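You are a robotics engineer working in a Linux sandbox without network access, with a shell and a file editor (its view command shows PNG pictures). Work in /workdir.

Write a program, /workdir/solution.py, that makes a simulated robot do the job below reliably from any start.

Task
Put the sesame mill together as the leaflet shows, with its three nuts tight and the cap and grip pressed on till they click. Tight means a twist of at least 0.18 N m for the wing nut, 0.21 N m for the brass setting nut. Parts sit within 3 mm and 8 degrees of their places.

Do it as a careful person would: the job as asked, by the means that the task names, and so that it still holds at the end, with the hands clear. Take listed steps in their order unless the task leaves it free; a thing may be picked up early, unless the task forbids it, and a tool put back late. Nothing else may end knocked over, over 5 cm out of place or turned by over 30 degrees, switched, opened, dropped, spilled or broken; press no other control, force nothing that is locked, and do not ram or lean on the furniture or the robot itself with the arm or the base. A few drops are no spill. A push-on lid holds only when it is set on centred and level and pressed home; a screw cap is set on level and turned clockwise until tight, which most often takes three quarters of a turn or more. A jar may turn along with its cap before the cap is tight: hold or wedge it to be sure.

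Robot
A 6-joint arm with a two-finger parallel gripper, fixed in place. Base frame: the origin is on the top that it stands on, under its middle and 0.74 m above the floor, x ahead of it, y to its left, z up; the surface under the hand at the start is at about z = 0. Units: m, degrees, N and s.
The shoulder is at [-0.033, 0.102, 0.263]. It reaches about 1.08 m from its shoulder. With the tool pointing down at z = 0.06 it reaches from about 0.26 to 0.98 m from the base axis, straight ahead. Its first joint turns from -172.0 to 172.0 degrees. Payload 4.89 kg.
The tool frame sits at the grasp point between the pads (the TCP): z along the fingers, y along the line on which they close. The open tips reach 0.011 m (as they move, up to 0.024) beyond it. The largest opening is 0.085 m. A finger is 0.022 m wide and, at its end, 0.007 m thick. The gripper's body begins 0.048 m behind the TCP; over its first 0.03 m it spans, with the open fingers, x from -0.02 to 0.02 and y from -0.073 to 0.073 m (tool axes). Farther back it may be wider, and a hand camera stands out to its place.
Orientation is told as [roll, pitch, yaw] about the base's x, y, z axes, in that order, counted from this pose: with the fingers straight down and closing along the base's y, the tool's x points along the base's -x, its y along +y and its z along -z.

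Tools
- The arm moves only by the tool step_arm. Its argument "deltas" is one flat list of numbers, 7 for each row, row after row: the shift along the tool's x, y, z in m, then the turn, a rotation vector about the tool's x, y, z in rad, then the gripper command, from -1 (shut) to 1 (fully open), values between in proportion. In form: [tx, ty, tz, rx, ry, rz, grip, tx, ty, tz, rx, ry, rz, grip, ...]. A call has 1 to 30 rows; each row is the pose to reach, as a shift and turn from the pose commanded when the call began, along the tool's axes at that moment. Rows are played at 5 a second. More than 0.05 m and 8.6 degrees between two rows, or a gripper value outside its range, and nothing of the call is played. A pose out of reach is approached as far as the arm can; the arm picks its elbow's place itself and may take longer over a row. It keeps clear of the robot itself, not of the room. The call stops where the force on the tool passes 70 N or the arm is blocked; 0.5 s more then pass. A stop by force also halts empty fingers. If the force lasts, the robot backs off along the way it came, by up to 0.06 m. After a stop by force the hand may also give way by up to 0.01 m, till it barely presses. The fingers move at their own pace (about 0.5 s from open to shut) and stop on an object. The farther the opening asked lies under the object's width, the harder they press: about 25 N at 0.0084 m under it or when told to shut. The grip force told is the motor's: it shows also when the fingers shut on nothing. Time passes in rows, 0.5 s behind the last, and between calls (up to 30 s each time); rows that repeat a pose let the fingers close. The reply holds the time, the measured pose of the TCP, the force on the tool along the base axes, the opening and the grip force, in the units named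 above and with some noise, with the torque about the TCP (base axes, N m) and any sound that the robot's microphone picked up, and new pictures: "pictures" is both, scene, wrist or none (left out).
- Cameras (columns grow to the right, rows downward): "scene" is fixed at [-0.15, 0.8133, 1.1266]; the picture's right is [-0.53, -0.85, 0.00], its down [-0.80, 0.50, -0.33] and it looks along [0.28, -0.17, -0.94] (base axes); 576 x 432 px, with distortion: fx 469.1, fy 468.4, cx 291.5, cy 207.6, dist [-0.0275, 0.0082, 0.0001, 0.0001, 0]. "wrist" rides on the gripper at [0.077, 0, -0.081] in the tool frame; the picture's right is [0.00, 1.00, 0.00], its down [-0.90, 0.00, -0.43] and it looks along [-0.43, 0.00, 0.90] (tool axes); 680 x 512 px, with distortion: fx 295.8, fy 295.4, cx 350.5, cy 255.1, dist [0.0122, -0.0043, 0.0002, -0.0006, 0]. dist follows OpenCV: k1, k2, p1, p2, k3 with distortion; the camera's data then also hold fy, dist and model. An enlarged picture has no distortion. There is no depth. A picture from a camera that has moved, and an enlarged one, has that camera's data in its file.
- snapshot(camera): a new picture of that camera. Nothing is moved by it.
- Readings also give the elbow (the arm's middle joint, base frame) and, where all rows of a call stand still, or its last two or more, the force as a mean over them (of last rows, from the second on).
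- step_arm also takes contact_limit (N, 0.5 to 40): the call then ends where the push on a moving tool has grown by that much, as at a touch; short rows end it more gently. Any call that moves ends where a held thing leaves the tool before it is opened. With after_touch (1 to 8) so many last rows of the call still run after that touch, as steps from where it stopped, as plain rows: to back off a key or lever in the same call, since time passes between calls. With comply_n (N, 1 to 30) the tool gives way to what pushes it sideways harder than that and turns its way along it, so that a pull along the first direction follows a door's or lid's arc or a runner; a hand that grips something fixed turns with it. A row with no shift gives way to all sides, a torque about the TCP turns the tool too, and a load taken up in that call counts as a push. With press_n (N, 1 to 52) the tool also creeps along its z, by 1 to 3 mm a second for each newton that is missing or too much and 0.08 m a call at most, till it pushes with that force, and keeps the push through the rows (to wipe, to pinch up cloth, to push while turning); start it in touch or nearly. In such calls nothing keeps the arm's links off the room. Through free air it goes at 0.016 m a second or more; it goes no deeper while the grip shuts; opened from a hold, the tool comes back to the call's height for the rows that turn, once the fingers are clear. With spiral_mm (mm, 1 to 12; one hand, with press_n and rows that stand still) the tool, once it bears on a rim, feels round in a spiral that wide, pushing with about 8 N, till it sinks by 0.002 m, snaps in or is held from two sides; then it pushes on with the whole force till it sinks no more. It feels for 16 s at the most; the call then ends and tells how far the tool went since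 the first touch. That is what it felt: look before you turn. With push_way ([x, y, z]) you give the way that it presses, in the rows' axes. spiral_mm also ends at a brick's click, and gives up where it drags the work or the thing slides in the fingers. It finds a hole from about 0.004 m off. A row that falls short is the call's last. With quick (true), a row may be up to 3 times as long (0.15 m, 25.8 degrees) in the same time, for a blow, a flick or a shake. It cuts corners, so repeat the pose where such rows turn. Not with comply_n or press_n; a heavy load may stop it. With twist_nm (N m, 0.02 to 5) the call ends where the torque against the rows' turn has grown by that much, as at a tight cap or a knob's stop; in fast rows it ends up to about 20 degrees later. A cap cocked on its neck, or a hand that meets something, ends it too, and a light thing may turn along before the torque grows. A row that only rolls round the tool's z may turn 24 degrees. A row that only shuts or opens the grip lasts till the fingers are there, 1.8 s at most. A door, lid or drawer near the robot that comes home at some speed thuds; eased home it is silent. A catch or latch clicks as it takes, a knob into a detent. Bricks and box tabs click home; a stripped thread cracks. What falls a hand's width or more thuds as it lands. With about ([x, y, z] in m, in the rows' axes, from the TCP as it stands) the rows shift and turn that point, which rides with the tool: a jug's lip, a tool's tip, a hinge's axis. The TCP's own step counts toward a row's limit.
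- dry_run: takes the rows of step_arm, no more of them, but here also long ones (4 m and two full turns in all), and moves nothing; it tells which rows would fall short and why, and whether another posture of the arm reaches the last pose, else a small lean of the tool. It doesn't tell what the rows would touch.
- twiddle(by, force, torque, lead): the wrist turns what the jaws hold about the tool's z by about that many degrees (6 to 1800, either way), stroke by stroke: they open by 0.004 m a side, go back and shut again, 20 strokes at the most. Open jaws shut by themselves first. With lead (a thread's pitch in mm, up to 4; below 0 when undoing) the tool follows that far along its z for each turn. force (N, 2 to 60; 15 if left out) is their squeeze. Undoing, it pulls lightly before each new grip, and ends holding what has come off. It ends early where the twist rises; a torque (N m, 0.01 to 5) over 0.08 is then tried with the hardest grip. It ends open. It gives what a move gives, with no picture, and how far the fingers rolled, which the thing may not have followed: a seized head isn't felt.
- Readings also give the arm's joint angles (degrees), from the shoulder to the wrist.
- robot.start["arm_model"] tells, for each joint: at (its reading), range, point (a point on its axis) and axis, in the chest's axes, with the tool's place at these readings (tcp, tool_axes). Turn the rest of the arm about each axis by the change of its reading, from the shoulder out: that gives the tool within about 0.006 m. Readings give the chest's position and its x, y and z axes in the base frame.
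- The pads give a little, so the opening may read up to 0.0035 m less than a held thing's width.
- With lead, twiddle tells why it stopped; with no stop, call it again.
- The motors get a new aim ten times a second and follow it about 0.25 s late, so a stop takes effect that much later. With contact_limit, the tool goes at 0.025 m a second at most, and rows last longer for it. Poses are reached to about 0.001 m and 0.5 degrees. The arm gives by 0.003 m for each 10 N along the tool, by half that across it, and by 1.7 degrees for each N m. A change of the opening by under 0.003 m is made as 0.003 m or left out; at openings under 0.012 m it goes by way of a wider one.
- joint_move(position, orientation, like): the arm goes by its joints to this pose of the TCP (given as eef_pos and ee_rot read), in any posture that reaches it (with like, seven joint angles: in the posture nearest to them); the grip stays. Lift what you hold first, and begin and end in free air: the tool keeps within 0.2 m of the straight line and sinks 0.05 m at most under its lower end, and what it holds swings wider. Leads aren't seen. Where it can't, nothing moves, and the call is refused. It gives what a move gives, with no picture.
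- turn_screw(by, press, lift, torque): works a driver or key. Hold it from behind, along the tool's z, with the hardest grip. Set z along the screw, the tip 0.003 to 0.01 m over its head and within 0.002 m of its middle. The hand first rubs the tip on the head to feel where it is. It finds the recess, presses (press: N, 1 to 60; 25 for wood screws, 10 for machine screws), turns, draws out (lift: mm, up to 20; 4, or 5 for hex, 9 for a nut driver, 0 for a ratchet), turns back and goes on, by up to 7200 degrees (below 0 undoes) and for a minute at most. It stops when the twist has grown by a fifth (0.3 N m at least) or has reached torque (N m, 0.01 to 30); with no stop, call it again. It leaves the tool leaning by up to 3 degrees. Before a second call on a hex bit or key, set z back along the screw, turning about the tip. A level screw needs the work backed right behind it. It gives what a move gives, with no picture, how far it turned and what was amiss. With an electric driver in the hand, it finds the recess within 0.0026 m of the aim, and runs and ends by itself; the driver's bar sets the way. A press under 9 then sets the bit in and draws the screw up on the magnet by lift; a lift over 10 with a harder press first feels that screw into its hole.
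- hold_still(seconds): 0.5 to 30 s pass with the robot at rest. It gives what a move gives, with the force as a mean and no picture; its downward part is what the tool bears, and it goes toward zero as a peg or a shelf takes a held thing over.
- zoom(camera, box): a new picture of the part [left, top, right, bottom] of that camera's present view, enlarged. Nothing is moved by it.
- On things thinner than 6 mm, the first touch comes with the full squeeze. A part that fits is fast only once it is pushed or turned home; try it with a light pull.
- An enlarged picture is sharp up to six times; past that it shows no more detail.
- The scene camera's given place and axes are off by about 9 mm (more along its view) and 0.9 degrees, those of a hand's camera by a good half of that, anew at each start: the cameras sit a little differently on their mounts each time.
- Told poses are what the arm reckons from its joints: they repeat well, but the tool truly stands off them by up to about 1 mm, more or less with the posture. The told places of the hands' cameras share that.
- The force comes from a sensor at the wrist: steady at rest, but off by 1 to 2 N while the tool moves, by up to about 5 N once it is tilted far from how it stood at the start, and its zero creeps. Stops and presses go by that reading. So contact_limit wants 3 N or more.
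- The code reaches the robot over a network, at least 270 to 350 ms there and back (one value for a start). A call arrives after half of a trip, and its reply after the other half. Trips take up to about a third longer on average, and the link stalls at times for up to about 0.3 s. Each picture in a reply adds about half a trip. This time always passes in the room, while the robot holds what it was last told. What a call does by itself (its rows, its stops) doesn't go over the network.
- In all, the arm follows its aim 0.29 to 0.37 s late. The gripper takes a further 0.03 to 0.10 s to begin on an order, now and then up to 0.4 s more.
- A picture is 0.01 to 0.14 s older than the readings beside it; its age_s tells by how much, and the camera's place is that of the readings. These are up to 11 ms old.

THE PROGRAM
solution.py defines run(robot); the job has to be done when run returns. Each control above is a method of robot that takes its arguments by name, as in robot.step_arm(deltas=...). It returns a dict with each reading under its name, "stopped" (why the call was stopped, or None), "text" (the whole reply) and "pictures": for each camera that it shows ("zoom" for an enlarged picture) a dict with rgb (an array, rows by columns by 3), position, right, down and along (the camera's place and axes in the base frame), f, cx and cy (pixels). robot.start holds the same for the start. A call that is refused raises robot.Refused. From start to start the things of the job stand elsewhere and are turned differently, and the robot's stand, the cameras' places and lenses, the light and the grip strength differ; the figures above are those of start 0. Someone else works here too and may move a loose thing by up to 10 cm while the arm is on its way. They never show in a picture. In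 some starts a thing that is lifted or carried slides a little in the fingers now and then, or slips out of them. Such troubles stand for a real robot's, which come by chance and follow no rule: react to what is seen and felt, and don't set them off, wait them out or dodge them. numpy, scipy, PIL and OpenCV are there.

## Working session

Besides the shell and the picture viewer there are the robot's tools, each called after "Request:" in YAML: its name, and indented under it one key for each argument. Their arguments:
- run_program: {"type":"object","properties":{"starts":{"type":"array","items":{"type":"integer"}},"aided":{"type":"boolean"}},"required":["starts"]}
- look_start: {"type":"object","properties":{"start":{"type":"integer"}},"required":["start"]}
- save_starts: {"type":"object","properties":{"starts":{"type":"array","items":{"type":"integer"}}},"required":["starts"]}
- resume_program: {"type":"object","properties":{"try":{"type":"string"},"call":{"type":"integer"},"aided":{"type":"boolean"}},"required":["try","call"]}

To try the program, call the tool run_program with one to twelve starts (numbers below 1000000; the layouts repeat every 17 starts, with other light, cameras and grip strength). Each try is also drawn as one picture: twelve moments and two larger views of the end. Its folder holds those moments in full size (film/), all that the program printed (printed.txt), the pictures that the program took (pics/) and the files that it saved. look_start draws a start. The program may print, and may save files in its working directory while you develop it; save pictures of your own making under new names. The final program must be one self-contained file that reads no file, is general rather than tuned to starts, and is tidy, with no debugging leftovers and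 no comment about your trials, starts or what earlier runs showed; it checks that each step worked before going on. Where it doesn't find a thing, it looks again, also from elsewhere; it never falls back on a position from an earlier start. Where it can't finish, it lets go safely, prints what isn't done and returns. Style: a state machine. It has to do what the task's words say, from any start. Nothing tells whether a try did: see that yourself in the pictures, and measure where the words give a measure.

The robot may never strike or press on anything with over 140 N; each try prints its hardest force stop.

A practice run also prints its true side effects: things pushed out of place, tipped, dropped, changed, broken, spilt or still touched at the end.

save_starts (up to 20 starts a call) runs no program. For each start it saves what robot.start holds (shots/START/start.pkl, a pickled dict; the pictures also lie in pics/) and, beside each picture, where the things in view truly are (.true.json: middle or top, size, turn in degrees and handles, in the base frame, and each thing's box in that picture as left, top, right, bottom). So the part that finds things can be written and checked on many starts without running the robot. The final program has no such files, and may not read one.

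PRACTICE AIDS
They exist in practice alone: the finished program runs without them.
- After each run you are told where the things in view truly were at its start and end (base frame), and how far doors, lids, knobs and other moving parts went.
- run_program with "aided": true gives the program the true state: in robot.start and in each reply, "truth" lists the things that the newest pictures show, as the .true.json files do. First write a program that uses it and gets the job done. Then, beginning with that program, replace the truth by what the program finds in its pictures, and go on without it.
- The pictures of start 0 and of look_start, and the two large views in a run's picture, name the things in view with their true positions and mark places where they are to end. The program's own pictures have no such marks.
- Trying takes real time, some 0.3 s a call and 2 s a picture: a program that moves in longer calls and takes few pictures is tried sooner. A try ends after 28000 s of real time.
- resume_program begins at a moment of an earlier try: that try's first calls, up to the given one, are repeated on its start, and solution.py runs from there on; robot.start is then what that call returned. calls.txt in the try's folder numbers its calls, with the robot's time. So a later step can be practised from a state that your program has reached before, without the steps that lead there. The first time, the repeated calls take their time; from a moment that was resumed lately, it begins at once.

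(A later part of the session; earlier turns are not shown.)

```bash
cd /workdir; cat src/c_arm.py; cat dev_base.py; cat dev_drop.py; cat dev_y.py
```

```text
# ---------------------------------------------------------------- moving

FIRST_AXIS, SHOULDER_HEIGHT, WRIST_OFFSET = np.array([60.0, 0, 0]), 263.0, 133.7
UPPER_ARM, FOREARM, WRIST_LINK, WRIST_TO_TCP, ARM_RADIUS = 425.0, 392.0, 100.0, 242.0, 60.0
SHUT, FULL_OPENING, ROLL_LIMIT, FOLD_LIMIT, HOVER, TRAVEL_HEIGHT = 0.0, 85.0, 168.0, 48.0, 40.0, 250.0


class Setback(Exception):
    """A step did not go as it should."""


def posture(tool):
    """For a pose of the tool: the first joint, the last joint, and the way from the shoulder to the wrist."""
    wrist = tool[:3, 3] - WRIST_TO_TCP * tool[:3, 2] - FIRST_AXIS
    first = bearing(wrist) - np.degrees(np.arcsin(min(WRIST_OFFSET / length(wrist[:2]), 1)))
    across = heading(first + 90)
    outward = np.cross(tool[:3, 2], across)
    outward /= length(outward) + 1e-9
    roll = np.degrees(np.arctan2(tool[:3, 1] @ outward, -tool[:3, 0] @ outward))
    return first, roll, wrist - WRIST_LINK * outward - WRIST_OFFSET * across - SHOULDER_HEIGHT * UP


def wrist_roll(start, goal):
    """About how far the tool rolls between two poses, going the way round that the last joint allows."""
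    (first0, roll0, _), (first1, roll1, _) = posture(start), posture(goal)
    return roll1 - roll0 - wrap(first1 - first0)


def upper_arm_rise(way):
    """The upper arm's angle over the level, for this way from the shoulder to the wrist."""
    stretch = length(way)
    bend = (UPPER_ARM ** 2 + stretch ** 2 - FOREARM ** 2) / (2 * UPPER_ARM * stretch)
    return np.arcsin(way[2] / stretch) + np.arccos(np.clip(bend, -1, 1))


def reach_error(tool):
    """0 where the arm has room for this pose; 1 where it is too far out, -1 where it is too near the robot."""
    first, _, way = posture(tool)
    if length(way) > UPPER_ARM + FOREARM - 12:
        return 1
    return -1 if way @ heading(first) < 0 or length(way) < 163 or np.degrees(upper_arm_rise(way)) > 103 else 0


def forearm(tool):
    """Points along the middle of the forearm and the wrist's housings, for this pose of the tool."""
    first, _, way = posture(tool)
    shoulder, rise, across = FIRST_AXIS + SHOULDER_HEIGHT * UP, upper_arm_rise(way), heading(first + 90)
    elbow, end = shoulder + UPPER_ARM * (np.cos(rise) * heading(first) + np.sin(rise) * UP), shoulder + way
    bend, wrist = end + WRIST_OFFSET * across, carry(tool, (0, 0, -WRIST_TO_TCP))
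    links = (elbow, end, 14), (end - 30 * across, bend, 6), (bend, wrist, 4)
    return np.vstack([np.linspace(*link) for link in links])


def wrist_is_free(tool):
    """Whether the last joint is within its range, and the hand is not folded against the forearm."""
    first, roll, _ = posture(tool)
    return abs(roll) < ROLL_LIMIT and abs(tool[:3, 2] @ heading(first + 90)) < np.sin(np.radians(FOLD_LIMIT))


def reachable(tool):
    return reach_error(tool) == 0 and wrist_is_free(tool)


def within_reach(tool):
    """The pose, moved toward or away from the robot until the arm has room to spare."""
    outward = heading(bearing(tool[:3, 3] - FIRST_AXIS))
    for _ in range(60):
        error = reach_error(shift(*(10 * outward)) @ tool) + reach_error(shift(*(-10 * outward)) @ tool)
        if not error:
            break
        tool = shift(*(-5 * np.sign(error) * outward)) @ tool
    return tool


def hand_at(position, yaw, lean=0.0, toward=0.0):
    """The tool with its fingers down, or leaning so that they point toward that bearing."""
    return shift(*position) @ turn(*(heading(toward - 90) * lean)) @ turn(z=yaw) @ FINGERS_DOWN


def swing_between(one, other):
    """The rotation vector that takes one direction into the other."""
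    swing = np.cross(one, other)
    return swing * np.degrees(np.arctan2(length(swing), one @ other)) / (length(swing) + 1e-12)


def waypoints(start, goal, level=False):
    """The way from one pose in free air to another, over everything on the table; level keeps a held part so."""
    def climb(pose):
        reach = length((pose[:3, 3] - FIRST_AXIS)[:2])
        inward = heading(bearing(pose[:3, 3] - FIRST_AXIS)) * (np.clip(reach, 500, 720) - reach)
        top, lean = shift(*inward) @ raised(pose, max(TRAVEL_HEIGHT - pose[2, 3], 0)), swing_between(pose[:3, 2], -UP)
        straight = [turned_about(top[:3, 3], *lean) @ top] if length(lean) > 35 and not level else []
        leaning = [within_reach(top)] if wrist_is_free(top) or not straight else []
        return [within_reach(raised(pose, max(115 - pose[2, 3], 0))), *leaning, *straight]

    up, down = climb(start), climb(goal)[::-1]
    swing = -wrist_roll(up[-1], down[0])
    swing += wrap(yaw_of(goal @ inverse(start)) - swing)
    parts = np.linspace(0, 1, int(abs(swing) / 23.5) + 2)[1:-1] if level else []
    across = [within_reach(shift(*((1 - part) * up[-1] + part * down[0])[:3, 3]) @ turn(z=swing * part)
                           @ shift(*-start[:3, 3]) @ start) for part in parts]
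    return [*up, *across, *down, goal]


def clearance(tool, gap, cloud):
    return hand_shape(round(gap)).distances(carry(inverse(tool), cloud)).min(initial=np.inf)


def approach(tool, endwise=False):
    """Poses from over a hold down to it.

    The last stretch runs in the plane of the pads, at a low angle along the fingers. Endwise it always runs along the
    fingers, and is long enough to get them in under an overhang.
    """
    back = UP - tool[2, 1] * tool[:3, 1]
    back *= (15 + 10 * abs(tool[2, 1])) / length(back)
    if endwise or abs(tool[2, 0]) > 0.7:
        back = -(35 if endwise else 25) * tool[:3, 2]
    return [shift(*(back + HOVER * UP)) @ tool, shift(*back) @ tool, tool]


def free_space(tool, gap, cloud, away=HOVER * UP):
    """How clear hand and arm stay on a straight stretch away from this pose."""
    near, links = cloud[length(cloud[:, :2] - tool[:2, 3]) < 290], forearm(tool)
    by_the_arm = min(cdist(links, cloud[cloud[:, 2] > 45]).min(), links[:, 2].min() - 45) - ARM_RADIUS
    near = near[hand_shape(round(gap)).distances(carry(inverse(shift(*away / 2) @ tool), near)) < HOVER]
    return min(by_the_arm, *(clearance(shift(*part * away) @ tool, gap, near) for part in np.linspace(0, 1, 8)))


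def room(tool, gap, cloud, endwise=False):
    """The free space on the way to a hold and from it; below 0 where the hand can't get there."""
    way = approach(tool, endwise)
    if (clearance(tool, gap, cloud[length(cloud - tool[:3, 3]) < 70]) < 0
            or not all(map(reachable, way)) or abs(posture(tool)[1]) > ROLL_LIMIT - 6):
        return -1.0
    away = (way[1] - tool)[:3, 3] if endwise else HOVER * UP
    return min(free_space(way[1], gap, cloud), free_space(tool, gap, cloud, away))


class Arm:
    """The robot's controls, with the commanded pose kept track of."""

    def __init__(self, robot):
        self.robot, self.mount, self.clicks = robot, CAMERA_MOUNT, 0
        self._read(robot.start)
        self.aim, self.opening, self.exact = self.pose, self.gap, False

    def _read(self, reply):
        self.reply, self.stopped = reply, reply['stopped']
        self.pose = shift(*np.multiply(reply['eef_pos'], 1000))
        self.pose[:3, :3] = Rotation.from_euler('xyz', reply['ee_rot'], degrees=True).as_matrix()
        self.pose = self.pose @ FINGERS_DOWN
        self.gap = reply['finger_gap'] * 1000
        self.force, self.twist = np.array(reply['contact_force']), -self.pose[:3, 2] @ reply['torque']
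        self.clicks += sum(line.startswith('heard') and ('snap' in line or 'click' in line)
                           for line in reply['text'].splitlines())

    def _deltas(self, poses, openings):
        deltas = []
        for pose, opening in zip(poses, openings):
            step = inverse(self.aim) @ pose
            deltas += [*step[:3, 3] / 1000, *np.radians(turn_vector(step)),
                       np.clip(2 * opening / FULL_OPENING - 1, -1, 1)]
        return [float(value) for value in deltas]

    def play(self, poses, openings=None, **options):
        """One call through these poses; tells whether it ran to its end."""
        openings = [self.opening] * len(poses) if openings is None else openings
        self._read(self.robot.step_arm(deltas=self._deltas(poses, openings), **options))
        self.opening = openings[-1]
        fell_short = 'out of reach' in self.reply['text']
        if fell_short or 'press_n' in options:
            self.aim = self.pose
        else:
            self.aim = poses[-1] if self.stopped is None else self._nearest([self.aim, *poses])
        ended = self.stopped is None and not fell_short
        self.exact &= ended and 'press_n' not in options
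        return ended

    def _nearest(self, poses):
        """The place on the way through these poses that the tool has got to."""
        way = [start @ shift(*(part * step[:3, 3])) @ turn(*(part * turn_vector(step)))
               for start, step in ((start, inverse(start) @ end) for start, end in zip(poses, poses[1:]))
               for part in np.linspace(0, 1, 25)]
        return min(way, key=lambda pose: np.sum(((pose - self.pose) * (57, 57, 57, 1)) ** 2))

    def route(self, start, goal, step):
        """Poses on the straight way to goal."""
        swing, expected = swing_between(start[:3, 2], goal[:3, 2]), wrist_roll(start, goal)
        roll = expected + wrap(yaw_of(inverse(turn(*swing) @ start) @ goal) - expected)
        way = goal[:3, 3] - start[:3, 3]
        only_rolls = length(way) < 0.01 and length(swing) < 0.01
        turning = np.hypot(roll, length(swing)) / (20 if only_rolls else 8)
        count = int(np.ceil(max(length(way) / step, turning, 1)))
        origin = shift(*-start[:3, 3]) @ start
        return [shift(*(start[:3, 3] + way * part)) @ turn(*(swing * part)) @ origin @ turn(z=roll * part)
                for part in np.arange(1, count + 1) / count]

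    def move(self, *goals, opening=None, step=45.0, rest=0, **options):
        """Goes through the goals on straight lines; tells whether it got there."""
        poses, start = [], self.aim
        for goal in goals:
            poses, start = poses + self.route(start, goal, step), goal
        poses += [start] * rest
        if opening is not None:
            self.opening = opening
        calls = -(-len(poses) // 30)
        size = -(-len(poses) // calls)
        return all(self.play(poses[first:first + size], **options) for first in range(0, len(poses), size))

    def go(self, *goals, roughly=False, **options):
        """A move through free air; roughly lets it end where the arm's reach does."""
        if not self.move(*goals, **options) and (self.stopped or not roughly):
            raise Setback('the arm was stopped on its way: ' + str(self.stopped or 'out of reach'))

    def can_go(self, *goals):
        """Asks the robot whether it can follow the straight lines through these goals."""
        poses, start = [], self.aim
        for goal in goals:
            way = self.route(start, goal, 45.0)
            if not all(map(wrist_is_free, way)):
                return False
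            poses, start = poses + way[:0:-8][::-1] + way[:len(way) == 1], goal
        return 'fall short' not in self.robot.dry_run(deltas=self._deltas(poses, [self.opening] * len(poses)))['text']

    def sync(self):
        """In free air: makes the commanded pose exactly known again after a stop."""
        if not self.exact:
            angles = Rotation.from_matrix((self.aim @ FINGERS_DOWN)[:3, :3]).as_euler('xyz', degrees=True)
            with suppress(self.robot.Refused):
                self._read(self.robot.joint_move(position=(self.aim[:3, 3] / 1000).tolist(),
                                                 orientation=angles.tolist(), like=self.reply['joint angles']))
                self.exact = self.stopped is None

    def land(self, goal):
        """Comes to rest at goal; the joints stick in short moves, so a miss is mended by a new run-up."""
        self.go(goal, rest=2)
        for attempt in range(3):
            if apart(self.pose, goal) < 0.5:
                return
            aside = shift(*(heading(bearing(goal[:3, 3] - FIRST_AXIS) + 60 + 120 * attempt) * 7 + 3 * UP)) @ goal
            self.go(aside, aside, goal, rest=3)

    def wait(self, seconds=0.5):
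        self._read(self.robot.hold_still(seconds=seconds))

    def set_opening(self, opening):
        self.play([self.aim] * 2, [opening] * 2)

    def look(self, point=None, radius=None):
        """A picture of what lies within radius of point; of the camera's whole field if they are left out."""
        low, high = np.zeros(2), CAMERA_SIZE
        if point is not None:
            local = carry(inverse(self.pose @ self.mount), point)
            depth = max(local[2], 30.0)
            half = np.minimum(max(CAMERA_FOCAL * radius / depth, 43) * CAMERA_SIZE / CAMERA_SIZE[1], CAMERA_SIZE / 2)
            middle = np.clip(local[:2] / depth * CAMERA_FOCAL + CAMERA_CENTRE, half, CAMERA_SIZE - half)
            low, high = middle - half, middle + half
        reply = self.robot.zoom(camera='wrist', box=[int(value) for value in (*low, *high)])
        return View(reply['pictures']['zoom'], self.pose[:3, 3], self.gap, self.mount)


import pickle, time, os, json
np.set_printoptions(suppress=True,precision=2,linewidth=250)
KIND={'meal drawer':'drawer','short brass bush':'bush','lower grinding disc':'disc','mill runner':'runner','mill housing':'housing','white spacer':'spacer','wing nut':'wing nut','steel hopper':'hopper','mill crank':'crank','blue collar':'collar','brass setting nut':'nut','axle cap':'cap','crank grip':'grip'}
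def true_pose(t):
    k=KIND[t['name']]; c=np.array(t['centre'])*1000; p=upright(c[0],c[1],0,t['yaw'])
    if k=='drawer': p=p@turn(z=90)@shift(x=12)
    if k=='crank': p=p@shift(x=-34.3)
    return k,p
def vdump(v): return dict(rgb=cv2.imencode('.png',v.rgb)[1],gap=v.gap,mount=v.mount,focal=v.focal,centre=v.centre,tool=v.tool)
LOG=[]; RB=[None]; LF=open('log.txt','w')
def log(*a): print(RB[0].n if RB[0] else '',*a,file=LF,flush=True)
def overlay(view,shape,poses):
    im=view.rgb[...,::-1].copy()
    for po,col in zip(poses,((0,255,255),(255,0,255))):
        p,n=view.edges(shape,po)
        for q in view.project(carry(po,p)): cv2.circle(im,(int(round(q[0])),int(round(q[1]))),1,col,-1)
    return im
def tr(kind):
    return ['%s t%s y%s z%s'%(np.round(np.multiply(t['centre'],1000)).astype(int),t['tilt'],t['yaw'],t['foot_top_z']) for t in RB[0].last if KIND.get(t['name'])==kind]
def DEBUG(tag,part,view,before,after,numbers,share):
    log(' ',tag,part.name,np.round(numbers,2),round(share,2),*(['| est',np.round(part.middle(after),1),'true',*tr(part.kind)] if RB[0].last else []))
    name='d%03d_%s_%s'%(RB[0].n,tag,part.kind.replace(' ',''))
    cv2.imwrite(name+'.jpg',overlay(view,part.shape,(before,after)))
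    pickle.dump(dict(view=vdump(view),kind=part.kind,before=before,after=after,tag=tag,truth=RB[0].last,share=share,numbers=numbers),open(name+'.pkl','wb'))
def DEBUG_FOUND(part,found): log('  found',part.name,' '.join('%.2f/%.2f'%(m.merit,m.share)+str(np.round(part.middle(m.pose)))+'t%.0f'%tilt_of(m.pose) for m in found[:3]))
def extra(text): return [l[:200] for l in text.split('\n') if l.split(':')[0] not in ('time','eef_pos','ee_rot','contact_force','torque','finger_gap','gripper_force','joint angles','elbow','chest position','chest axes','mean force') and not l.startswith('joints allow')]
def DEBUG_NOTE(*a): log(' ',*[extra(x) if isinstance(x,str) and 'eef_pos' in x else x for x in a])
def DEBUG_STATE(job,state):
    log('STATE',state.__name__,job.part.name,'t=%.0f'%job.arm.reply['time'])
    rb=job.arm.robot; job.arm.robot=None; ref=job.troubles; job.troubles=None; rep=job.arm.reply; job.arm.reply={k:v for k,v in rep.items() if k!='pictures'}
    strip=lambda o,no=():{k:v for k,v in vars(o).items() if k not in no}
    d=dict(n=rb.n,state=state.__name__,arm=strip(job.arm),bench=strip(job.bench,('arm','parts')),hand=dict(held=job.hand.held,hold=job.hand.hold and tuple(job.hand.hold)),
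           parts=[{k:getattr(p,k) for k in('pose','steps','mounted','fastened','done')} for p in job.bench.parts],part=job.bench.parts.index(job.part),job=strip(job,('arm','bench','hand','part','troubles')))
    os.makedirs('st',exist_ok=True); pickle.dump(d,open('st/%d.pkl'%rb.n,'wb')); job.arm.robot=rb; job.troubles=ref; job.arm.reply=rep
class Rb:
    def __init__(s,robot,n=0): s.r=robot; s.n=n; s.last=[]; s.f=open('replies.txt','w'); RB[0]=s; s.Refused=robot.Refused
    def __getattr__(s,name):
        a=getattr(s.r,name)
        if not callable(a): return a
        def f(**k):
            s.n+=1; r=a(**k)
            s.f.write('%d %s %s\n   %s\n'%(s.n,name,{x:(y if x!='deltas' else len(y)//7) for x,y in k.items()},r['text'].replace('\n',' | ')[:1100])); s.f.flush()
            if r.get('pictures'): s.last=r.get('truth') or []
            for l in extra(r['text']):
                if name!='dry_run' and name!='zoom' and name!='snapshot' and not l.startswith(('stopped in row',)) or ('stopped' in l and 'as much as was asked' not in l and 'torque grew' not in l): log('    >',name,l)
            return r
        return f
_locate=Bench.locate
def keep(self,tag,views,**k): pickle.dump(dict(views=[vdump(v) for v in views],mill=self.mill,tint=self.table_tint,leaflet=self.leaflet,poses=[p.pose for p in self.parts],truth=RB[0].last,**k),open('%s%03d.pkl'%(tag,RB[0].n),'wb'))
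def locate(self,views): keep(self,'plan',views); _locate(self,views)
Bench.locate=locate
_near=Bench.matches_near
def near(self,part,views,middle,*a): keep(self,'near',views,name=part.name,middle=middle,args=a); return _near(self,part,views,middle,*a)
Bench.matches_near=near
_print=print
def restore(robot,run,n):
    d=pickle.load(open('/workdir/runs/%s/st/%d.pkl'%(run,n),'rb')); rb=Rb(robot,n)
    job=Job.__new__(Job); job.troubles=(Setback,robot.Refused,ValueError); job.arm=Arm.__new__(Arm); vars(job.arm).update(d['arm']); job.arm.robot=rb
    job.bench=Bench(job.arm,leaflet_order()); vars(job.bench).update(d['bench']); job.hand=Hand(job.arm,job.bench)
    job.hand.slack=0; job.hand.held=d['hand']['held']; job.hand.hold=d['hand']['hold'] and Hold(*d['hand']['hold'])
    for p,v in zip(job.bench.parts,d['parts']): vars(p).update(v)
    job.part=job.bench.parts[d['part']]; vars(job).update(d['job'])
    return job,getattr(job,d['state'])
def run(robot):
    Job(Rb(robot)).run()

_shift=Hand.plan_shift
def plan_shift(self,part):
    h=_shift(self,part); at=np.round((inverse(self.bench.mill)@part.pose)[:3,3],1)
    if h is not None:
        t=part.pose@h.tool; m=inverse(self.bench.mill)@t; pose,c=landing(part,h)
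        log('  SHIFT',part.name,at,'t%.0f'%tilt_of(part.pose),'endwise' if h.endwise else '','w%.0f c%.1f z%s y%s tilt%.0f fall%.0f'%(h.width,h.cost,np.round(m[:3,2],2),np.round(m[:3,1],2),tilt_of(pose),carry(pose,part.shape.cloud)[:,2].min()))
    else: log('  NOSHIFT',part.name,at,'t%.0f'%tilt_of(part.pose))
    return h
Hand.plan_shift=plan_shift
_bring=Hand.bring; DROPPED=set()
def bring(self,part,goal):
    first=part.name not in DROPPED; DROPPED.add(part.name)
    if first and RNG.random()<DROP_P:
        arm=self.arm; arm.sync(); poses,start=[],arm.aim
        for g in self.way_to(goal@inverse(self.held)): poses,start=poses+arm.route(start,g,45.),g
        k=len(poses) if RNG.random()<(0.6 if part.kind in('housing','disc','nut','bush') else 0.15) else min(int(RNG.choice([1,2,3,3,4,4,5,5,6,7,8,9,11,13,16])),len(poses)); w=min(self.hold.width+12,85); rows=(poses+poses[-1:]*3)[:k+2]
        arm.play(rows,[SHUT]*k+[w]*2); arm.wait(); arm.set_opening(SHUT) if part.kind=='hopper' else None
        log('DROP',part.name,'row',k,'of',len(poses),np.round((inverse(self.bench.mill)@arm.pose)[:3,3]))
        raise Setback('test drop')
    _bring(self,part,goal)
Hand.bring=bring
DROP_P=0.5
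def run(robot):
    global RNG
    RNG=np.random.default_rng(int(robot.start['pictures']['wrist']['rgb'].sum()))
    Job.MOST_STEPS=26; Job(Rb(robot)).run()

class Short(Job):
    def choose(self):
        return None if self.target.done else Job.choose(self)
def run(robot):
    t=robot.start['time']
    r,n=min([(1439,'045_start0',517),(1571,'045_start9',588),(1844,'045_start2',643),(500,'045_start1',214)],key=lambda e:abs(e[0]-t))[1:]
    job,state=restore(robot,r,n)
    job.__class__=Short; Short.target=job.part; job.part.steps=35
    job.run(state)
```

```bash
cd /workdir; sed -n 1,80p runs/048_start25/log.txt | cut -c1-260; sed -n '/^60 /,/^88 /p' runs/048_start25/replies.txt | cut -c1-330
```

```text
0 STATE find_mill drawer t=0
18 STATE survey drawer t=36
36   found housing 0.68/0.87[859. 486.  22.]t0
36   found drawer 0.58/0.72[569. 114.  17.]t0 0.42/0.69[590. 103.  17.]t0
36   found hopper 0.73/0.88[688. 330.  16.]t0 0.12/0.32[694. 332.  16.]t0 0.11/0.32[686. 337.  16.]t0
36   found runner 0.69/0.83[619. 510.  33.]t0 0.09/0.45[712. 611.  33.]t0 0.05/0.43[695. 583.  33.]t0
36   found crank 0.51/0.69[449.  13.  12.]t0
36   found lower disc 0.53/0.76[714. 589.   6.]t0
36   found crank grip 0.62/0.88[337. 241.  17.]t0 0.10/0.42[597. 431.  17.]t0
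36   found brass setting nut 0.72/0.90[488. 240.   7.]t0
36   found first wing nut 0.48/0.77[449. 160.   9.]t0 0.45/0.75[431.  97.   9.]t0 0.14/0.34[373.  22.   9.]t0
36   found second wing nut 0.45/0.75[431.  97.   9.]t0 0.14/0.34[373.  22.   9.]t0 0.13/0.42[408. -54.  10.]t0
36   found blue collar 0.74/0.86[341.  57.   4.]t0
36   found axle cap 0.59/0.78[381.  77.   8.]t0
36   found brass bush 0.68/0.86[599. 432.   6.]t0
36   found first spacer 0.71/0.82[407. -55.   6.]t0 0.64/0.77[373.  22.   6.]t0
36   found second spacer 0.64/0.77[373.  22.   6.]t0
36 STATE choose drawer t=67
36 STATE take drawer t=67
40   confirm drawer [ 0.05 -0.54  0.01] 0.7 | est [569.3 114.   17. ] true [570 114  17] t0 y-120.0 z[0.0, 0.034]
43 STATE put drawer t=109
44     > step_arm heard: thud
45 DROP drawer row 9 of 15 [-78.  -0. 205.]
45 STATE recover drawer t=114
49 STATE find drawer t=120
53   found drawer 0.30/0.60[431. 182.  17.]t0 0.25/0.60[488. 160.  26.]t90 0.24/0.57[473. 175.  26.]t90
59   found drawer 0.17/0.52[435. 180.  17.]t180 0.12/0.43[434. 183.  17.]t0 0.06/0.32[408. 171.  26.]t90
59   examine drawer [0.1 0.2] 0.48 | est [434.1 181.8  18.2] true [436 180  27] t26 y132.0 z[0.0, 0.053]
59 STATE take drawer t=172
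62   confirm drawer [0.61 0.37 0.  ] 0.55 | est [434.7 182.2  18.2] true [436 180  27] t26 y132.0 z[0.0, 0.053]
65 STATE put drawer t=198
67   inspect drawer [ 0.06 -0.02 -0.05 -0.13  0.04] 0.42 | est [517.1 331.5  44.7] true [520 330  60] t5 y-135.0 z[0.037, 0.083]
74 STATE push drawer t=217
78     > step_arm stops so far: 1, the hardest at 116 N
78     > step_arm stopped in row 4: the force on the tool passed its limit at 116 N (the readings are from after the stop); the commanded pose is now the measured one
78 STATE recover drawer t=227
79     > hold_still stops so far: 1, the hardest at 116 N
80     > step_arm stops so far: 1, the hardest at 116 N
81     > step_arm stops so far: 1, the hardest at 116 N
82     > step_arm stops so far: 1, the hardest at 116 N
82 STATE check drawer t=234
83     > step_arm stops so far: 1, the hardest at 116 N
84   seated drawer [-1.14  1.19  0.01 -0.13] 0.58 | est [591.2 257.5  25. ] true [525 326  25] t0 y-135.0 z[0.008, 0.042]
84 STATE choose drawer t=236
84 STATE take brass bush t=236
86     > joint_move stops so far: 1, the hardest at 116 N
87     > step_arm stops so far: 1, the hardest at 116 N
88   confirm brass bush [ 0.75 -0.05 -0.  ] 0.8 | est [600.2 431.7   6.5] true [600 432   7] t0 y-151.0 z[0.0, 0.013]
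89     > step_arm stops so far: 1, the hardest at 116 N
90     > step_arm stops so far: 1, the hardest at 116 N
91     > step_arm stops so far: 1, the hardest at 116 N
91 STATE put brass bush t=254
92     > step_arm stops so far: 1, the hardest at 116 N
93   inspect brass bush [ 0.15 -0.03  0.17 -0.06  0.  ] 0.87 | est [600.3 247.6 180. ] true [600 247 180] t0 y-136.0 z[0.174, 0.187]
94     > step_arm stops so far: 1, the hardest at 116 N
95     > step_arm stops so far: 1, the hardest at 116 N
96     > step_arm stops so far: 1, the hardest at 116 N
97     > step_arm stops so far: 1, the hardest at 116 N
98     > step_arm stops so far: 1, the hardest at 116 N
99     > step_arm stops so far: 1, the hardest at 116 N
99 STATE check brass bush t=275
100     > step_arm stops so far: 1, the hardest at 116 N
101   seated brass bush [-0.09 -0.09  0.19  0.  ] 0.87 | est [600.7 247.7  60.7] true [601 247  61] t0 y-135.0 z[0.054, 0.067]
101 STATE choose brass bush t=279
101 STATE take lower disc t=279
103     > step_arm stops so far: 1, the hardest at 116 N
104   confirm lower disc [ 0.29 -0.1   0.  ] 0.95 | est [714.2 589.2   5.9] true [714 589   6] t0 y-149.0 z[0.0, 0.012]
105     > step_arm stops so far: 1, the hardest at 116 N
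106     > step_arm stops so far: 1, the hardest at 116 N
107     > step_arm stops so far: 1, the hardest at 116 N
107 STATE put lower disc t=293
108     > step_arm heard: thud
108     > step_arm stops so far: 1, the hardest at 116 N
109     > hold_still stops so far: 1, the hardest at 116 N
109 DROP lower disc row 8 of 16 [-78.  81. 250.]
109 STATE recover lower disc t=298
110     > hold_still stops so far: 1, the hardest at 116 N
111     > step_arm stops so far: 1, the hardest at 116 N
112     > step_arm stops so far: 1, the hardest at 116 N
113     > step_arm stops so far: 1, the hardest at 116 N
60 dry_run {'deltas': 6}
   every row is in reach
61 step_arm {'deltas': 17}
   time: 189.6 | eef_pos: [0.3996, 0.1583, 0.0884] | ee_rot: [9.8, 2.4, -138.0] | contact_force: [-0.8, -0.3, 0.6] | mean force: [-0.4, -0.19, 0.38] | torque: [0.03, -0.11, 0.02] | finger_gap: 0.0634 | gripper_force: 0.0 | joint angles: [8.8, 11.8, 0.0, 146.9, 166.2, 96.9, 146.6] | elbow: [0.145, 0.0199, 0.679] | joints allow a 
62 zoom {'camera': 'wrist', 'box': [134, 52, 534, 353]}
   1.71 times; it has an f, cx and cy of its own
63 step_arm {'deltas': 11, 'contact_limit': 7}
   time: 194.3 | eef_pos: [0.4031, 0.157, 0.0319] | ee_rot: [9.8, 2.4, -138.0] | contact_force: [-0.9, 0.4, 0.8] | mean force: [-1.01, 0.37, 0.74] | torque: [-0.06, -0.11, 0.0] | finger_gap: 0.0634 | gripper_force: 0.0 | joint angles: [8.4, 25.6, 0.0, 147.3, 180.5, 96.8, 146.2] | elbow: [0.2409, 0.0338, 0.6461] | joints allow a 
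64 step_arm {'deltas': 2}
   time: 196.5 | eef_pos: [0.4029, 0.1569, 0.0321] | ee_rot: [9.9, 2.4, -138.1] | contact_force: [-0.8, 0.4, 0.1] | mean force: [-1.03, 0.36, 0.3] | torque: [-0.1, -0.08, -0.01] | finger_gap: 0.0518 | gripper_force: 39.0 | joint angles: [8.4, 25.6, 0.0, 147.4, 180.4, 96.9, 146.2] | elbow: [0.2399, 0.0339, 0.6459] | joints allow 
65 step_arm {'deltas': 4}
   time: 198.3 | eef_pos: [0.4023, 0.1566, 0.0479] | ee_rot: [9.8, 2.4, -138.1] | contact_force: [-0.3, -0.4, -0.7] | torque: [0.03, -0.01, 0.02] | finger_gap: 0.0518 | gripper_force: 39.0 | joint angles: [8.4, 21.7, 0.0, 147.4, 176.5, 96.9, 146.2] | elbow: [0.2139, 0.0301, 0.658] | joints allow a turn about the tool's z of: [20
66 step_arm {'deltas': 27}
   time: 204.7 | eef_pos: [0.5453, 0.3033, 0.0603] | ee_rot: [-0.1, 0.2, -45.3] | contact_force: [-0.4, -0.7, -0.1] | mean force: [-0.14, -0.35, -0.38] | torque: [0.08, -0.07, 0.01] | finger_gap: 0.0518 | gripper_force: 38.9 | joint angles: [18.4, 32.5, 0.0, 111.8, 144.2, 89.8, 63.6] | elbow: [0.2748, 0.079, 0.6211] | joints all
67 zoom {'camera': 'wrist', 'box': [63, 27, 630, 454]}
   1.21 times; it has an f, cx and cy of its own
68 step_arm {'deltas': 3}
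   time: 207.1 | eef_pos: [0.5453, 0.3033, 0.0604] | ee_rot: [-0.1, 0.2, -45.3] | contact_force: [-0.3, -0.6, -0.2] | mean force: [-0.39, -0.56, -0.06] | torque: [0.08, -0.06, 0.01] | finger_gap: 0.0518 | gripper_force: 38.7 | joint angles: [18.4, 32.5, 0.0, 111.8, 144.2, 89.8, 63.6] | elbow: [0.2748, 0.079, 0.6211] | joints all
69 step_arm {'deltas': 5, 'contact_limit': 7}
   time: 209.0 | eef_pos: [0.5457, 0.3033, 0.0416] | ee_rot: [-0.1, 0.2, -45.3] | contact_force: [-0.4, -0.2, 0.0] | torque: [0.02, -0.05, 0.01] | finger_gap: 0.0518 | gripper_force: 39.1 | joint angles: [18.4, 34.8, 0.0, 112.0, 146.7, 89.8, 63.6] | elbow: [0.288, 0.0831, 0.6121] | joints allow a turn about the tool's z of: [110
70 step_arm {'deltas': 2, 'contact_limit': 9}
   time: 210.5 | eef_pos: [0.5489, 0.3003, 0.0414] | ee_rot: [-0.1, 0.2, -45.3] | contact_force: [-0.5, -0.3, -0.7] | torque: [0.02, -0.08, 0.01] | finger_gap: 0.0518 | gripper_force: 38.8 | joint angles: [18.0, 34.9, 0.0, 111.8, 146.5, 89.9, 63.3] | elbow: [0.2891, 0.0819, 0.6118] | joints allow a turn about the tool's z of: [1
71 step_arm {'deltas': 2, 'contact_limit': 5}
   time: 211.9 | eef_pos: [0.5483, 0.2999, 0.038] | ee_rot: [-0.1, 0.2, -45.3] | contact_force: [-0.4, -0.3, 0.0] | torque: [0.04, -0.05, 0.03] | finger_gap: 0.0518 | gripper_force: 38.8 | joint angles: [18.0, 35.3, 0.0, 111.9, 147.1, 89.8, 63.2] | elbow: [0.2909, 0.082, 0.61] | joints allow a turn about the tool's z of: [110.0,
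72 step_arm {'deltas': 2}
   time: 213.4 | eef_pos: [0.5484, 0.2999, 0.038] | ee_rot: [-0.1, 0.2, -45.3] | contact_force: [-0.5, -0.4, 0.3] | mean force: [-0.46, -0.31, 0.33] | torque: [0.06, -0.06, 0.02] | finger_gap: 0.0634 | gripper_force: 0.1 | joint angles: [18.0, 35.3, 0.0, 111.9, 147.1, 89.8, 63.2] | elbow: [0.2909, 0.082, 0.61] | joints allow a t
73 step_arm {'deltas': 2}
   time: 214.8 | eef_pos: [0.5483, 0.2998, 0.0529] | ee_rot: [0.0, 0.2, -45.3] | contact_force: [-0.9, -0.4, -1.0] | torque: [0.07, -0.11, 0.0] | finger_gap: 0.0634 | gripper_force: 0.2 | joint angles: [18.0, 33.5, 0.0, 111.8, 145.2, 89.8, 63.2] | elbow: [0.281, 0.0791, 0.6179] | joints allow a turn about the tool's z of: [110.0
74 step_arm {'deltas': 7}
   time: 217.2 | eef_pos: [0.5481, 0.2997, 0.215] | ee_rot: [-0.1, 0.2, -45.3] | contact_force: [0.0, 0.1, -0.5] | torque: [-0.04, 0.01, 0.0] | finger_gap: 0.0634 | gripper_force: 0.1 | joint angles: [18.0, 17.4, 0.0, 105.2, 122.5, 89.8, 63.2] | elbow: [0.1791, 0.0458, 0.669] | joints allow a turn about the tool's z of: [110.0, 
75 step_arm {'deltas': 11}
   time: 220.6 | eef_pos: [0.4741, 0.3739, 0.0976] | ee_rot: [0.0, -20.1, -45.0] | contact_force: [-1.2, 0.8, 0.9] | mean force: [-1.06, 0.61, 0.64] | torque: [-0.11, -0.14, 0.03] | finger_gap: 0.0223 | gripper_force: 0.0 | joint angles: [36.7, 29.4, 0.0, 113.8, 146.2, 109.8, 81.2] | elbow: [0.2232, 0.1299, 0.6329] | joints allo
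76 step_arm {'deltas': 9, 'contact_limit': 7}
   time: 223.5 | eef_pos: [0.474, 0.3739, 0.0476] | ee_rot: [0.0, -20.1, -45.0] | contact_force: [-1.0, 0.5, 2.1] | torque: [-0.06, -0.07, 0.02] | finger_gap: 0.0223 | gripper_force: 0.1 | joint angles: [36.7, 35.5, 0.0, 114.4, 152.9, 109.8, 81.2] | elbow: [0.2541, 0.153, 0.609] | joints allow a turn about the tool's z of: [90.0
77 step_arm {'deltas': 24, 'contact_limit': 12}
   time: 225.3 | eef_pos: [0.48, 0.3685, 0.0486] | ee_rot: [0.2, -19.6, -44.9] | contact_force: [-1.7, 0.2, 3.7] | torque: [0.0, -0.14, 0.05] | finger_gap: 0.0223 | gripper_force: 0.0 | joint angles: [35.8, 35.3, 0.0, 114.5, 153.4, 109.3, 80.0] | elbow: [0.255, 0.1491, 0.61] | joints allow a turn about the tool's z of: [90.0, -2
78 step_arm {'deltas': 9}
   time: 227.0 | eef_pos: [0.4841, 0.3628, 0.0514] | ee_rot: [0.0, -17.2, -44.8] | contact_force: [-5.3, 4.0, 6.3] | torque: [-0.08, -0.2, 0.0] | finger_gap: 0.0191 | gripper_force: 0.1 | joint angles: [34.0, 34.4, 0.0, 114.8, 152.6, 106.9, 78.3] | elbow: [0.255, 0.1401, 0.6138] | joints allow a turn about the tool's z of: [90.0
79 hold_still {'seconds': 0.5}
   time: 228.4 | eef_pos: [0.4837, 0.362, 0.0496] | ee_rot: [-0.1, -17.4, -44.7] | contact_force: [-1.1, 0.6, 0.8] | mean force: [-1.0, 0.32, 0.7] | torque: [-0.07, -0.11, 0.02] | finger_gap: 0.022 | gripper_force: 0.1 | joint angles: [34.0, 34.6, 0.0, 114.9, 152.9, 107.0, 78.2] | elbow: [0.2558, 0.1411, 0.613] | chest position:
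80 step_arm {'deltas': 2}
   time: 229.9 | eef_pos: [0.4837, 0.362, 0.0496] | ee_rot: [-0.1, -17.4, -44.7] | contact_force: [-1.0, 0.2, 0.7] | mean force: [-1.0, 0.33, 0.68] | torque: [-0.04, -0.1, 0.03] | finger_gap: 0.032 | gripper_force: 0.1 | joint angles: [34.0, 34.6, 0.0, 114.9, 152.9, 107.0, 78.2] | elbow: [0.2558, 0.1411, 0.613] | joints allow a 
81 step_arm {'deltas': 2}
   time: 231.3 | eef_pos: [0.4843, 0.3616, 0.0648] | ee_rot: [-0.1, -17.4, -44.7] | contact_force: [-0.7, 0.0, 0.4] | torque: [-0.03, -0.08, 0.0] | finger_gap: 0.032 | gripper_force: 0.2 | joint angles: [33.9, 32.7, 0.0, 114.8, 150.9, 107.0, 78.1] | elbow: [0.247, 0.1341, 0.6209] | joints allow a turn about the tool's z of: [90.
82 step_arm {'deltas': 8}
   time: 233.8 | eef_pos: [0.4908, 0.3559, 0.2526] | ee_rot: [-0.1, -17.3, -44.7] | contact_force: [-0.9, 0.7, -0.2] | torque: [-0.13, -0.12, 0.0] | finger_gap: 0.032 | gripper_force: 0.1 | joint angles: [33.0, 13.9, 0.0, 106.5, 124.1, 106.9, 77.2] | elbow: [0.142, 0.0619, 0.676] | joints allow a turn about the tool's z of: [90.
83 step_arm {'deltas': 6}
   time: 236.4 | eef_pos: [0.5284, 0.3192, 0.2143] | ee_rot: [-0.3, -22.3, -44.7] | contact_force: [-1.6, 0.8, 0.3] | mean force: [-1.09, 0.62, 0.43] | torque: [-0.14, -0.18, 0.02] | finger_gap: 0.0853 | gripper_force: 0.1 | joint angles: [29.7, 18.0, 0.0, 109.6, 133.6, 111.6, 73.3] | elbow: [0.171, 0.0712, 0.6669] | joints allo
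84 zoom {'camera': 'wrist', 'box': [241, 129, 456, 291]}
   3.17 times; it has an f, cx and cy of its own
85 dry_run {'deltas': 6}
   every row is in reach
86 joint_move {'position': [0.5229930996070834, 0.3255542379755952, 0.21498865716222199], 'orientation': [0.0, -24.999999999999996, -44.96787337007483], 'like': [29.7, 18.0, 0.0, 109.6, 133.6, 111.6, 73.3]}
   time: 241.6 | eef_pos: [0.5237, 0.3255, 0.2145] | ee_rot: [-0.1, -25.1, -44.8] | contact_force: [-1.3, -0.1, 0.5] | torque: [-0.02, -0.16, 0.07] | finger_gap: 0.0853 | gripper_force: 0.0 | joint angles: [31.6, 18.5, 0.0, 109.8, 134.5, 114.4, 75.1] | elbow: [0.1708, 0.077, 0.6659] | chest position: [-0.0, -0.0001, 0.263] | che
87 step_arm {'deltas': 16}
   time: 246.2 | eef_pos: [0.6086, 0.4292, 0.0834] | ee_rot: [-0.2, 29.9, -15.0] | contact_force: [0.3, -1.1, -0.2] | mean force: [0.84, -1.02, -0.59] | torque: [0.16, 0.07, -0.05] | finger_gap: 0.0277 | gripper_force: 0.0 | joint angles: [21.0, 51.4, 0.0, 68.0, 94.4, 73.1, 32.2] | elbow: [0.3682, 0.1251, 0.5278] | joints allow 
88 zoom {'camera': 'wrist', 'box': [291, 267, 405, 353]}
```

```bash
cd /workdir; grep -n "STATE\|DROP\|spacer\|>" runs/048_start20/log.txt | cut -c1-220 | sed -n '20,140p'; cat runs/048_start20/printed.txt | head -60
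```

```text
45:104 STATE choose brass bush t=255
46:104 STATE take lower disc t=255
48:110 STATE put lower disc t=272
50:117 STATE check lower disc t=294
52:119 STATE choose lower disc t=297
53:119 STATE take runner t=297
55:125 STATE put runner t=326
56:126     > step_arm heard: thud
57:127 DROP runner row 8 of 11 [  0.   1. 232.]
58:127 STATE recover runner t=330
59:131 STATE find runner t=336
64:143 STATE take runner t=379
66:149 STATE put runner t=403
68:158 STATE check runner t=423
70:160 STATE choose runner t=428
71:160 STATE take housing t=428
73:168 STATE put housing t=451
75:176 STATE check housing t=474
77:178 STATE choose housing t=479
78:178 STATE take first spacer t=479
79:181   confirm first spacer [ 0.13 -0.15  0.  ] 0.74 | est [270.8 218.2   6. ] true [211 236   6] t0 y-81.0 z[0.0, 0.012] [270 218   6] t0 y-78.0 z[0.0, 0.012]
80:184 STATE put first spacer t=494
81:185     > step_arm heard: thud
82:186 DROP first spacer row 4 of 24 [ 110. -287.  205.]
83:186 STATE recover first spacer t=499
84:190 STATE find first spacer t=504
85:194   found first spacer 0.74/0.88[348. 252.   6.]t0 0.22/0.57[347. 252.   8.]t90 0.17/0.54[348. 250.   8.]t90
86:200   found first spacer 0.29/0.70[348. 252.   6.]t0 0.05/0.40[350. 253.   8.]t90 0.05/0.39[350. 253.   8.]t90
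87:200   examine first spacer [0.1  0.32] 0.74 | est [347.8 252.3   6. ] true [211 236   6] t0 y-81.0 z[0.0, 0.012] [347 252   6] t180 y-129.0 z[0.0, 0.012]
88:200 STATE take first spacer t=528
89:203   confirm first spacer [-0.1   0.08  0.  ] 0.71 | est [347.7 252.4   6. ] true [211 236   6] t0 y-81.0 z[0.0, 0.012] [347 252   6] t180 y-129.0 z[0.0, 0.012]
90:206 STATE put first spacer t=547
91:208   inspect first spacer [ 0.4   0.32  0.36 -0.03  0.  ] 0.87 | est [251.  536.4 101.3] true [211 236   6] t0 y-81.0 z[0.0, 0.012] [251 536 101] t180 y-54.0 z[0.095, 0.107]
92:213 STATE check first spacer t=563
93:215   seated first spacer [-0.01 -0.31  0.69 -0.  ] 0.75
94:215 STATE choose first spacer t=568
95:215 STATE take second spacer t=568
96:218   confirm second spacer [ 0.02 -0.16  0.  ] 0.79
97:221 STATE put second spacer t=582
98:223   inspect second spacer [ 0.1   0.27 -0.07 -0.03  0.  ] 0.69
99:228 STATE check second spacer t=598
100:230   seated second spacer [-0.02  0.1   0.47  0.  ] 0.71 | est [250.7 664.1  68.5] true [250 664  68] t0 y-66.0 z[0.062, 0.074] [251 536  68] t180 y-54.0 z[0.062, 0.074]
101:230 STATE choose second spacer t=602
102:230 STATE take first wing nut t=602
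104:236 STATE put first wing nut t=616
105:238 DROP first wing nut row 12 of 12 [  1. -63. 122.]
106:238 STATE recover first wing nut t=622
107:242 STATE find first wing nut t=628
109:244 STATE check first wing nut t=632
111:245 STATE tighten first wing nut t=632
114:337 STATE check first wing nut t=903
116:339 STATE choose first wing nut t=910
117:339 STATE take second wing nut t=910
119:345 STATE put second wing nut t=934
121:353 STATE check second wing nut t=951
123:355 STATE tighten second wing nut t=954
125:434 STATE check second wing nut t=1211
127:436 STATE choose second wing nut t=1214
128:436 STATE take hopper t=1214
130:442 STATE put hopper t=1242
132:450 STATE check hopper t=1260
134:452 STATE choose hopper t=1265
135:452 STATE take crank t=1265
137:458 STATE put crank t=1280
138:459     > step_arm heard: thud
139:460 DROP crank row 4 of 14 [  94. -156.  250.]
140:460 STATE recover crank t=1283
141:464 STATE find crank t=1289
145:474 STATE take crank t=1322
147:480 STATE put crank t=1344
149:488     > step_arm the tool went since the first touch: [-0.0016, -0.0006, -0.0122]
150:488     > step_arm stopped in row 2: it sank and bears again, or is held from two sides; the commanded pose is now the measured one
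152:492 STATE check crank t=1373
154:494 STATE choose crank t=1378
155:494 STATE take blue collar t=1378
157:501 STATE put blue collar t=1404
159:508 STATE check blue collar t=1418
161:510 STATE choose blue collar t=1422
162:510 STATE take brass setting nut t=1422
164:516 STATE put brass setting nut t=1438
166:523 STATE check brass setting nut t=1452
168:525 STATE tighten brass setting nut t=1456
170:576 STATE check brass setting nut t=1614
172:578 STATE choose brass setting nut t=1620
173:578 STATE take axle cap t=1620
175:584 STATE put axle cap t=1636
177:592 STATE check axle cap t=1652
179:594 STATE press_on axle cap t=1655
180:600     > step_arm heard: snap
182:601 STATE check axle cap t=1669
184:603 STATE choose axle cap t=1672
185:603 STATE measure_crank crank grip t=1672
187:606 STATE take crank grip t=1677
189:612 STATE put crank grip t=1694
190:614 DROP crank grip row 13 of 13 [ -0. -72. 189.]
191:614 STATE recover crank grip t=1700
192:618 STATE find crank grip t=1706
194:620 STATE check crank grip t=1710
196:621 STATE press_on crank grip t=1710
197:627     > step_arm heard: snap
199:628 STATE check crank grip t=1724
201:630 STATE choose crank grip t=1728
202:630 STATE finish crank grip t=1728
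brass bush: test drop
runner: test drop
first spacer: test drop
first wing nut: test drop
crank: test drop
crank grip: test drop
The mill is together.
```

```bash
cd /workdir; ls runs/048_start20 | tr '\n' ' ' | cut -c1-3000; echo; sed -n '100,134p' runs/048_start20/log.txt | cut -c1-330; ls runs/048_start20/film
```

```text
calls.txt d043_examine_nut.jpg d043_examine_nut.pkl d065_examine_nut.jpg d065_examine_nut.pkl d069_confirm_drawer.jpg d069_confirm_drawer.pkl d074_inspect_drawer.jpg d074_inspect_drawer.pkl d088_seated_drawer.jpg d088_seated_drawer.pkl d092_confirm_bush.jpg d092_confirm_bush.pkl d103_seated_bush.jpg d103_seated_bush.pkl d104_seated_bush.jpg d104_seated_bush.pkl d107_confirm_disc.jpg d107_confirm_disc.pkl d112_inspect_disc.jpg d112_inspect_disc.pkl d119_seated_disc.jpg d119_seated_disc.pkl d122_confirm_runner.jpg d122_confirm_runner.pkl d133_seated_runner.jpg d133_seated_runner.pkl d143_examine_runner.jpg d143_examine_runner.pkl d146_confirm_runner.jpg d146_confirm_runner.pkl d151_inspect_runner.jpg d151_inspect_runner.pkl d160_seated_runner.jpg d160_seated_runner.pkl d165_confirm_housing.jpg d165_confirm_housing.pkl d171_inspect_housing.jpg d171_inspect_housing.pkl d178_seated_housing.jpg d178_seated_housing.pkl d181_confirm_spacer.jpg d181_confirm_spacer.pkl d200_examine_spacer.jpg d200_examine_spacer.pkl d203_confirm_spacer.jpg d203_confirm_spacer.pkl d208_inspect_spacer.jpg d208_inspect_spacer.pkl d215_seated_spacer.jpg d215_seated_spacer.pkl d218_confirm_spacer.jpg d218_confirm_spacer.pkl d223_inspect_spacer.jpg d223_inspect_spacer.pkl d230_seated_spacer.jpg d230_seated_spacer.pkl d233_confirm_wingnut.jpg d233_confirm_wingnut.pkl d244_seated_wingnut.jpg d244_seated_wingnut.pkl d245_seated_wingnut.jpg d245_seated_wingnut.pkl d339_seated_wingnut.jpg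 d339_seated_wingnut.pkl d342_confirm_wingnut.jpg d342_confirm_wingnut.pkl d347_inspect_wingnut.jpg d347_inspect_wingnut.pkl d355_seated_wingnut.jpg d355_seated_wingnut.pkl d436_seated_wingnut.jpg d436_seated_wingnut.pkl d439_confirm_hopper.jpg d439_confirm_hopper.pkl d444_inspect_hopper.jpg d444_inspect_hopper.pkl d452_seated_hopper.jpg d452_seated_hopper.pkl d455_confirm_crank.jpg d455_confirm_crank.pkl d474_examine_crank.jpg d474_examine_crank.pkl d477_confirm_crank.jpg d477_confirm_crank.pkl d482_inspect_crank.jpg d482_inspect_crank.pkl d494_seated_crank.jpg d494_seated_crank.pkl d498_confirm_collar.jpg d498_confirm_collar.pkl d503_inspect_collar.jpg d503_inspect_collar.pkl d510_seated_collar.jpg d510_seated_collar.pkl d513_confirm_nut.jpg d513_confirm_nut.pkl d518_inspect_nut.jpg d518_inspect_nut.pkl d525_seated_nut.jpg d525_seated_nut.pkl d578_seated_nut.jpg d578_seated_nut.pkl d581_confirm_cap.jpg d581_confirm_cap.pkl d586_inspect_cap.jpg d586_inspect_cap.pkl d594_seated_cap.jpg d594_seated_cap.pkl d603_seated_cap.jpg d603_seated_cap.pkl d606_crank_crank.jpg d606_crank_crank.pkl d609_confirm_grip.jpg d609_confirm_grip.pkl d620_seated_grip.jpg d620_seated_grip.pkl d621_seated_grip.jpg d621_seated_grip.pkl d630_seated_grip.jpg d630_seated_grip.pkl film film.png log.txt near043.pkl near059.pkl near065.pkl near137.pkl near143.pkl near194.pkl near200.pkl near468.pkl near474.pkl pics plan036.pkl printed.txt replies.txt solution.py st 

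230   seated second spacer [-0.02  0.1   0.47  0.  ] 0.71 | est [250.7 664.1  68.5] true [250 664  68] t0 y-66.0 z[0.062, 0.074] [251 536  68] t180 y-54.0 z[0.062, 0.074]
230 STATE choose second spacer t=602
230 STATE take first wing nut t=602
233   confirm first wing nut [ 0.3  -0.14  0.  ] 0.77 | est [328.6 473.5   9.5] true [328 473  10] t0 y-120.0 z[0.0, 0.019] [307 401  10] t0 y-122.0 z[0.0, 0.019]
236 STATE put first wing nut t=616
238 DROP first wing nut row 12 of 12 [  1. -63. 122.]
238 STATE recover first wing nut t=622
242 STATE find first wing nut t=628
244   seated first wing nut [ 0.01 -0.12  6.08 58.31] 0.72 | est [250.8 535.8  89.6] true [250 536  89] t0 y-122.0 z[0.08, 0.099] [307 401  10] t0 y-122.0 z[0.0, 0.019]
244 STATE check first wing nut t=632
245   seated first wing nut [ 0.01 -0.12  6.1  58.3 ] 0.71 | est [250.8 535.8  89.6] true [250 536  89] t0 y-122.0 z[0.08, 0.099] [307 401  10] t0 y-122.0 z[0.0, 0.019]
245 STATE tighten first wing nut t=632
299   tighten first wing nut 8 76.6 [0.   0.04 0.06 0.06 0.09 0.06 0.07 0.06 0.07 0.06 0.07] 13.700000000000001
335   tighten first wing nut 14 74.1 [0.   0.19 0.22 0.25 0.23 0.3  0.35] 14.1
337 STATE check first wing nut t=903
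339   seated first wing nut [ 0.02  0.08  0.18 39.03] 0.71 | est [250.8 536.   83.7] true [250 536  83] t0 y-141.0 z[0.074, 0.093] [307 401  10] t0 y-122.0 z[0.0, 0.019]
339 STATE choose first wing nut t=910
339 STATE take second wing nut t=910
342   confirm second wing nut [-0.26 -0.4   0.  ] 0.82 | est [307.3 400.7   9.5] true [250 536  83] t0 y-141.0 z[0.074, 0.093] [307 401  10] t0 y-122.0 z[0.0, 0.019]
345 STATE put second wing nut t=934
347   inspect second wing nut [ 0.74  0.65  0.43 -0.09  0.23] 0.92 | est [251.6 664.2 104.4] true [250 536  83] t0 y-141.0 z[0.074, 0.093] [251 664 105] t0 y-122.0 z[0.095, 0.114]
353 STATE check second wing nut t=951
355   seated second wing nut [ 0.02  0.04  6.13 56.95] 0.78 | est [250.7 664.   89.6] true [250 536  83] t0 y-141.0 z[0.074, 0.093] [250 664  89] t0 y-123.0 z[0.08, 0.099]
355 STATE tighten second wing nut t=954
432   tighten second wing nut 13 74.1 [0.   0.14 0.11 0.16 0.21 0.26 0.27 0.27 0.45] 14.1
434 STATE check second wing nut t=1211
436   seated second wing nut [ 0.03  0.02  0.05 57.07] 0.84 | est [250.7 664.   83.6] true [250 536  83] t0 y-141.0 z[0.074, 0.093] [250 664  83] t0 y-123.0 z[0.074, 0.093]
436 STATE choose second wing nut t=1214
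436 STATE take hopper t=1214
439   confirm hopper [0.19 0.06 0.01] 0.82 | est [277. 721.  16.] true [277 721  16] t0 y-79.0 z[0.0, 0.032]
442 STATE put hopper t=1242
444   inspect hopper [ 0.46 -0.06  0.02  0.18  0.46] 0.79 | est [250.4 599.7 189.5] true [249 600 189] t0 y-80.0 z[0.173, 0.206]
450 STATE check hopper t=1260
452   seated hopper [-0.14  0.12  0.67  0.  ] 0.92 | est [250.6 600.1 102.7] true [250 600 102] t0 y-80.0 z[0.086, 0.118]
452 STATE choose hopper t=1265
00_0s.png
01_42s.png
02_132s.png
03_190s.png
04_265s.png
05_418s.png
06_588s.png
07_900s.png
08_1056s.png
09_1241s.png
10_1546s.png
11_1730s.png
```

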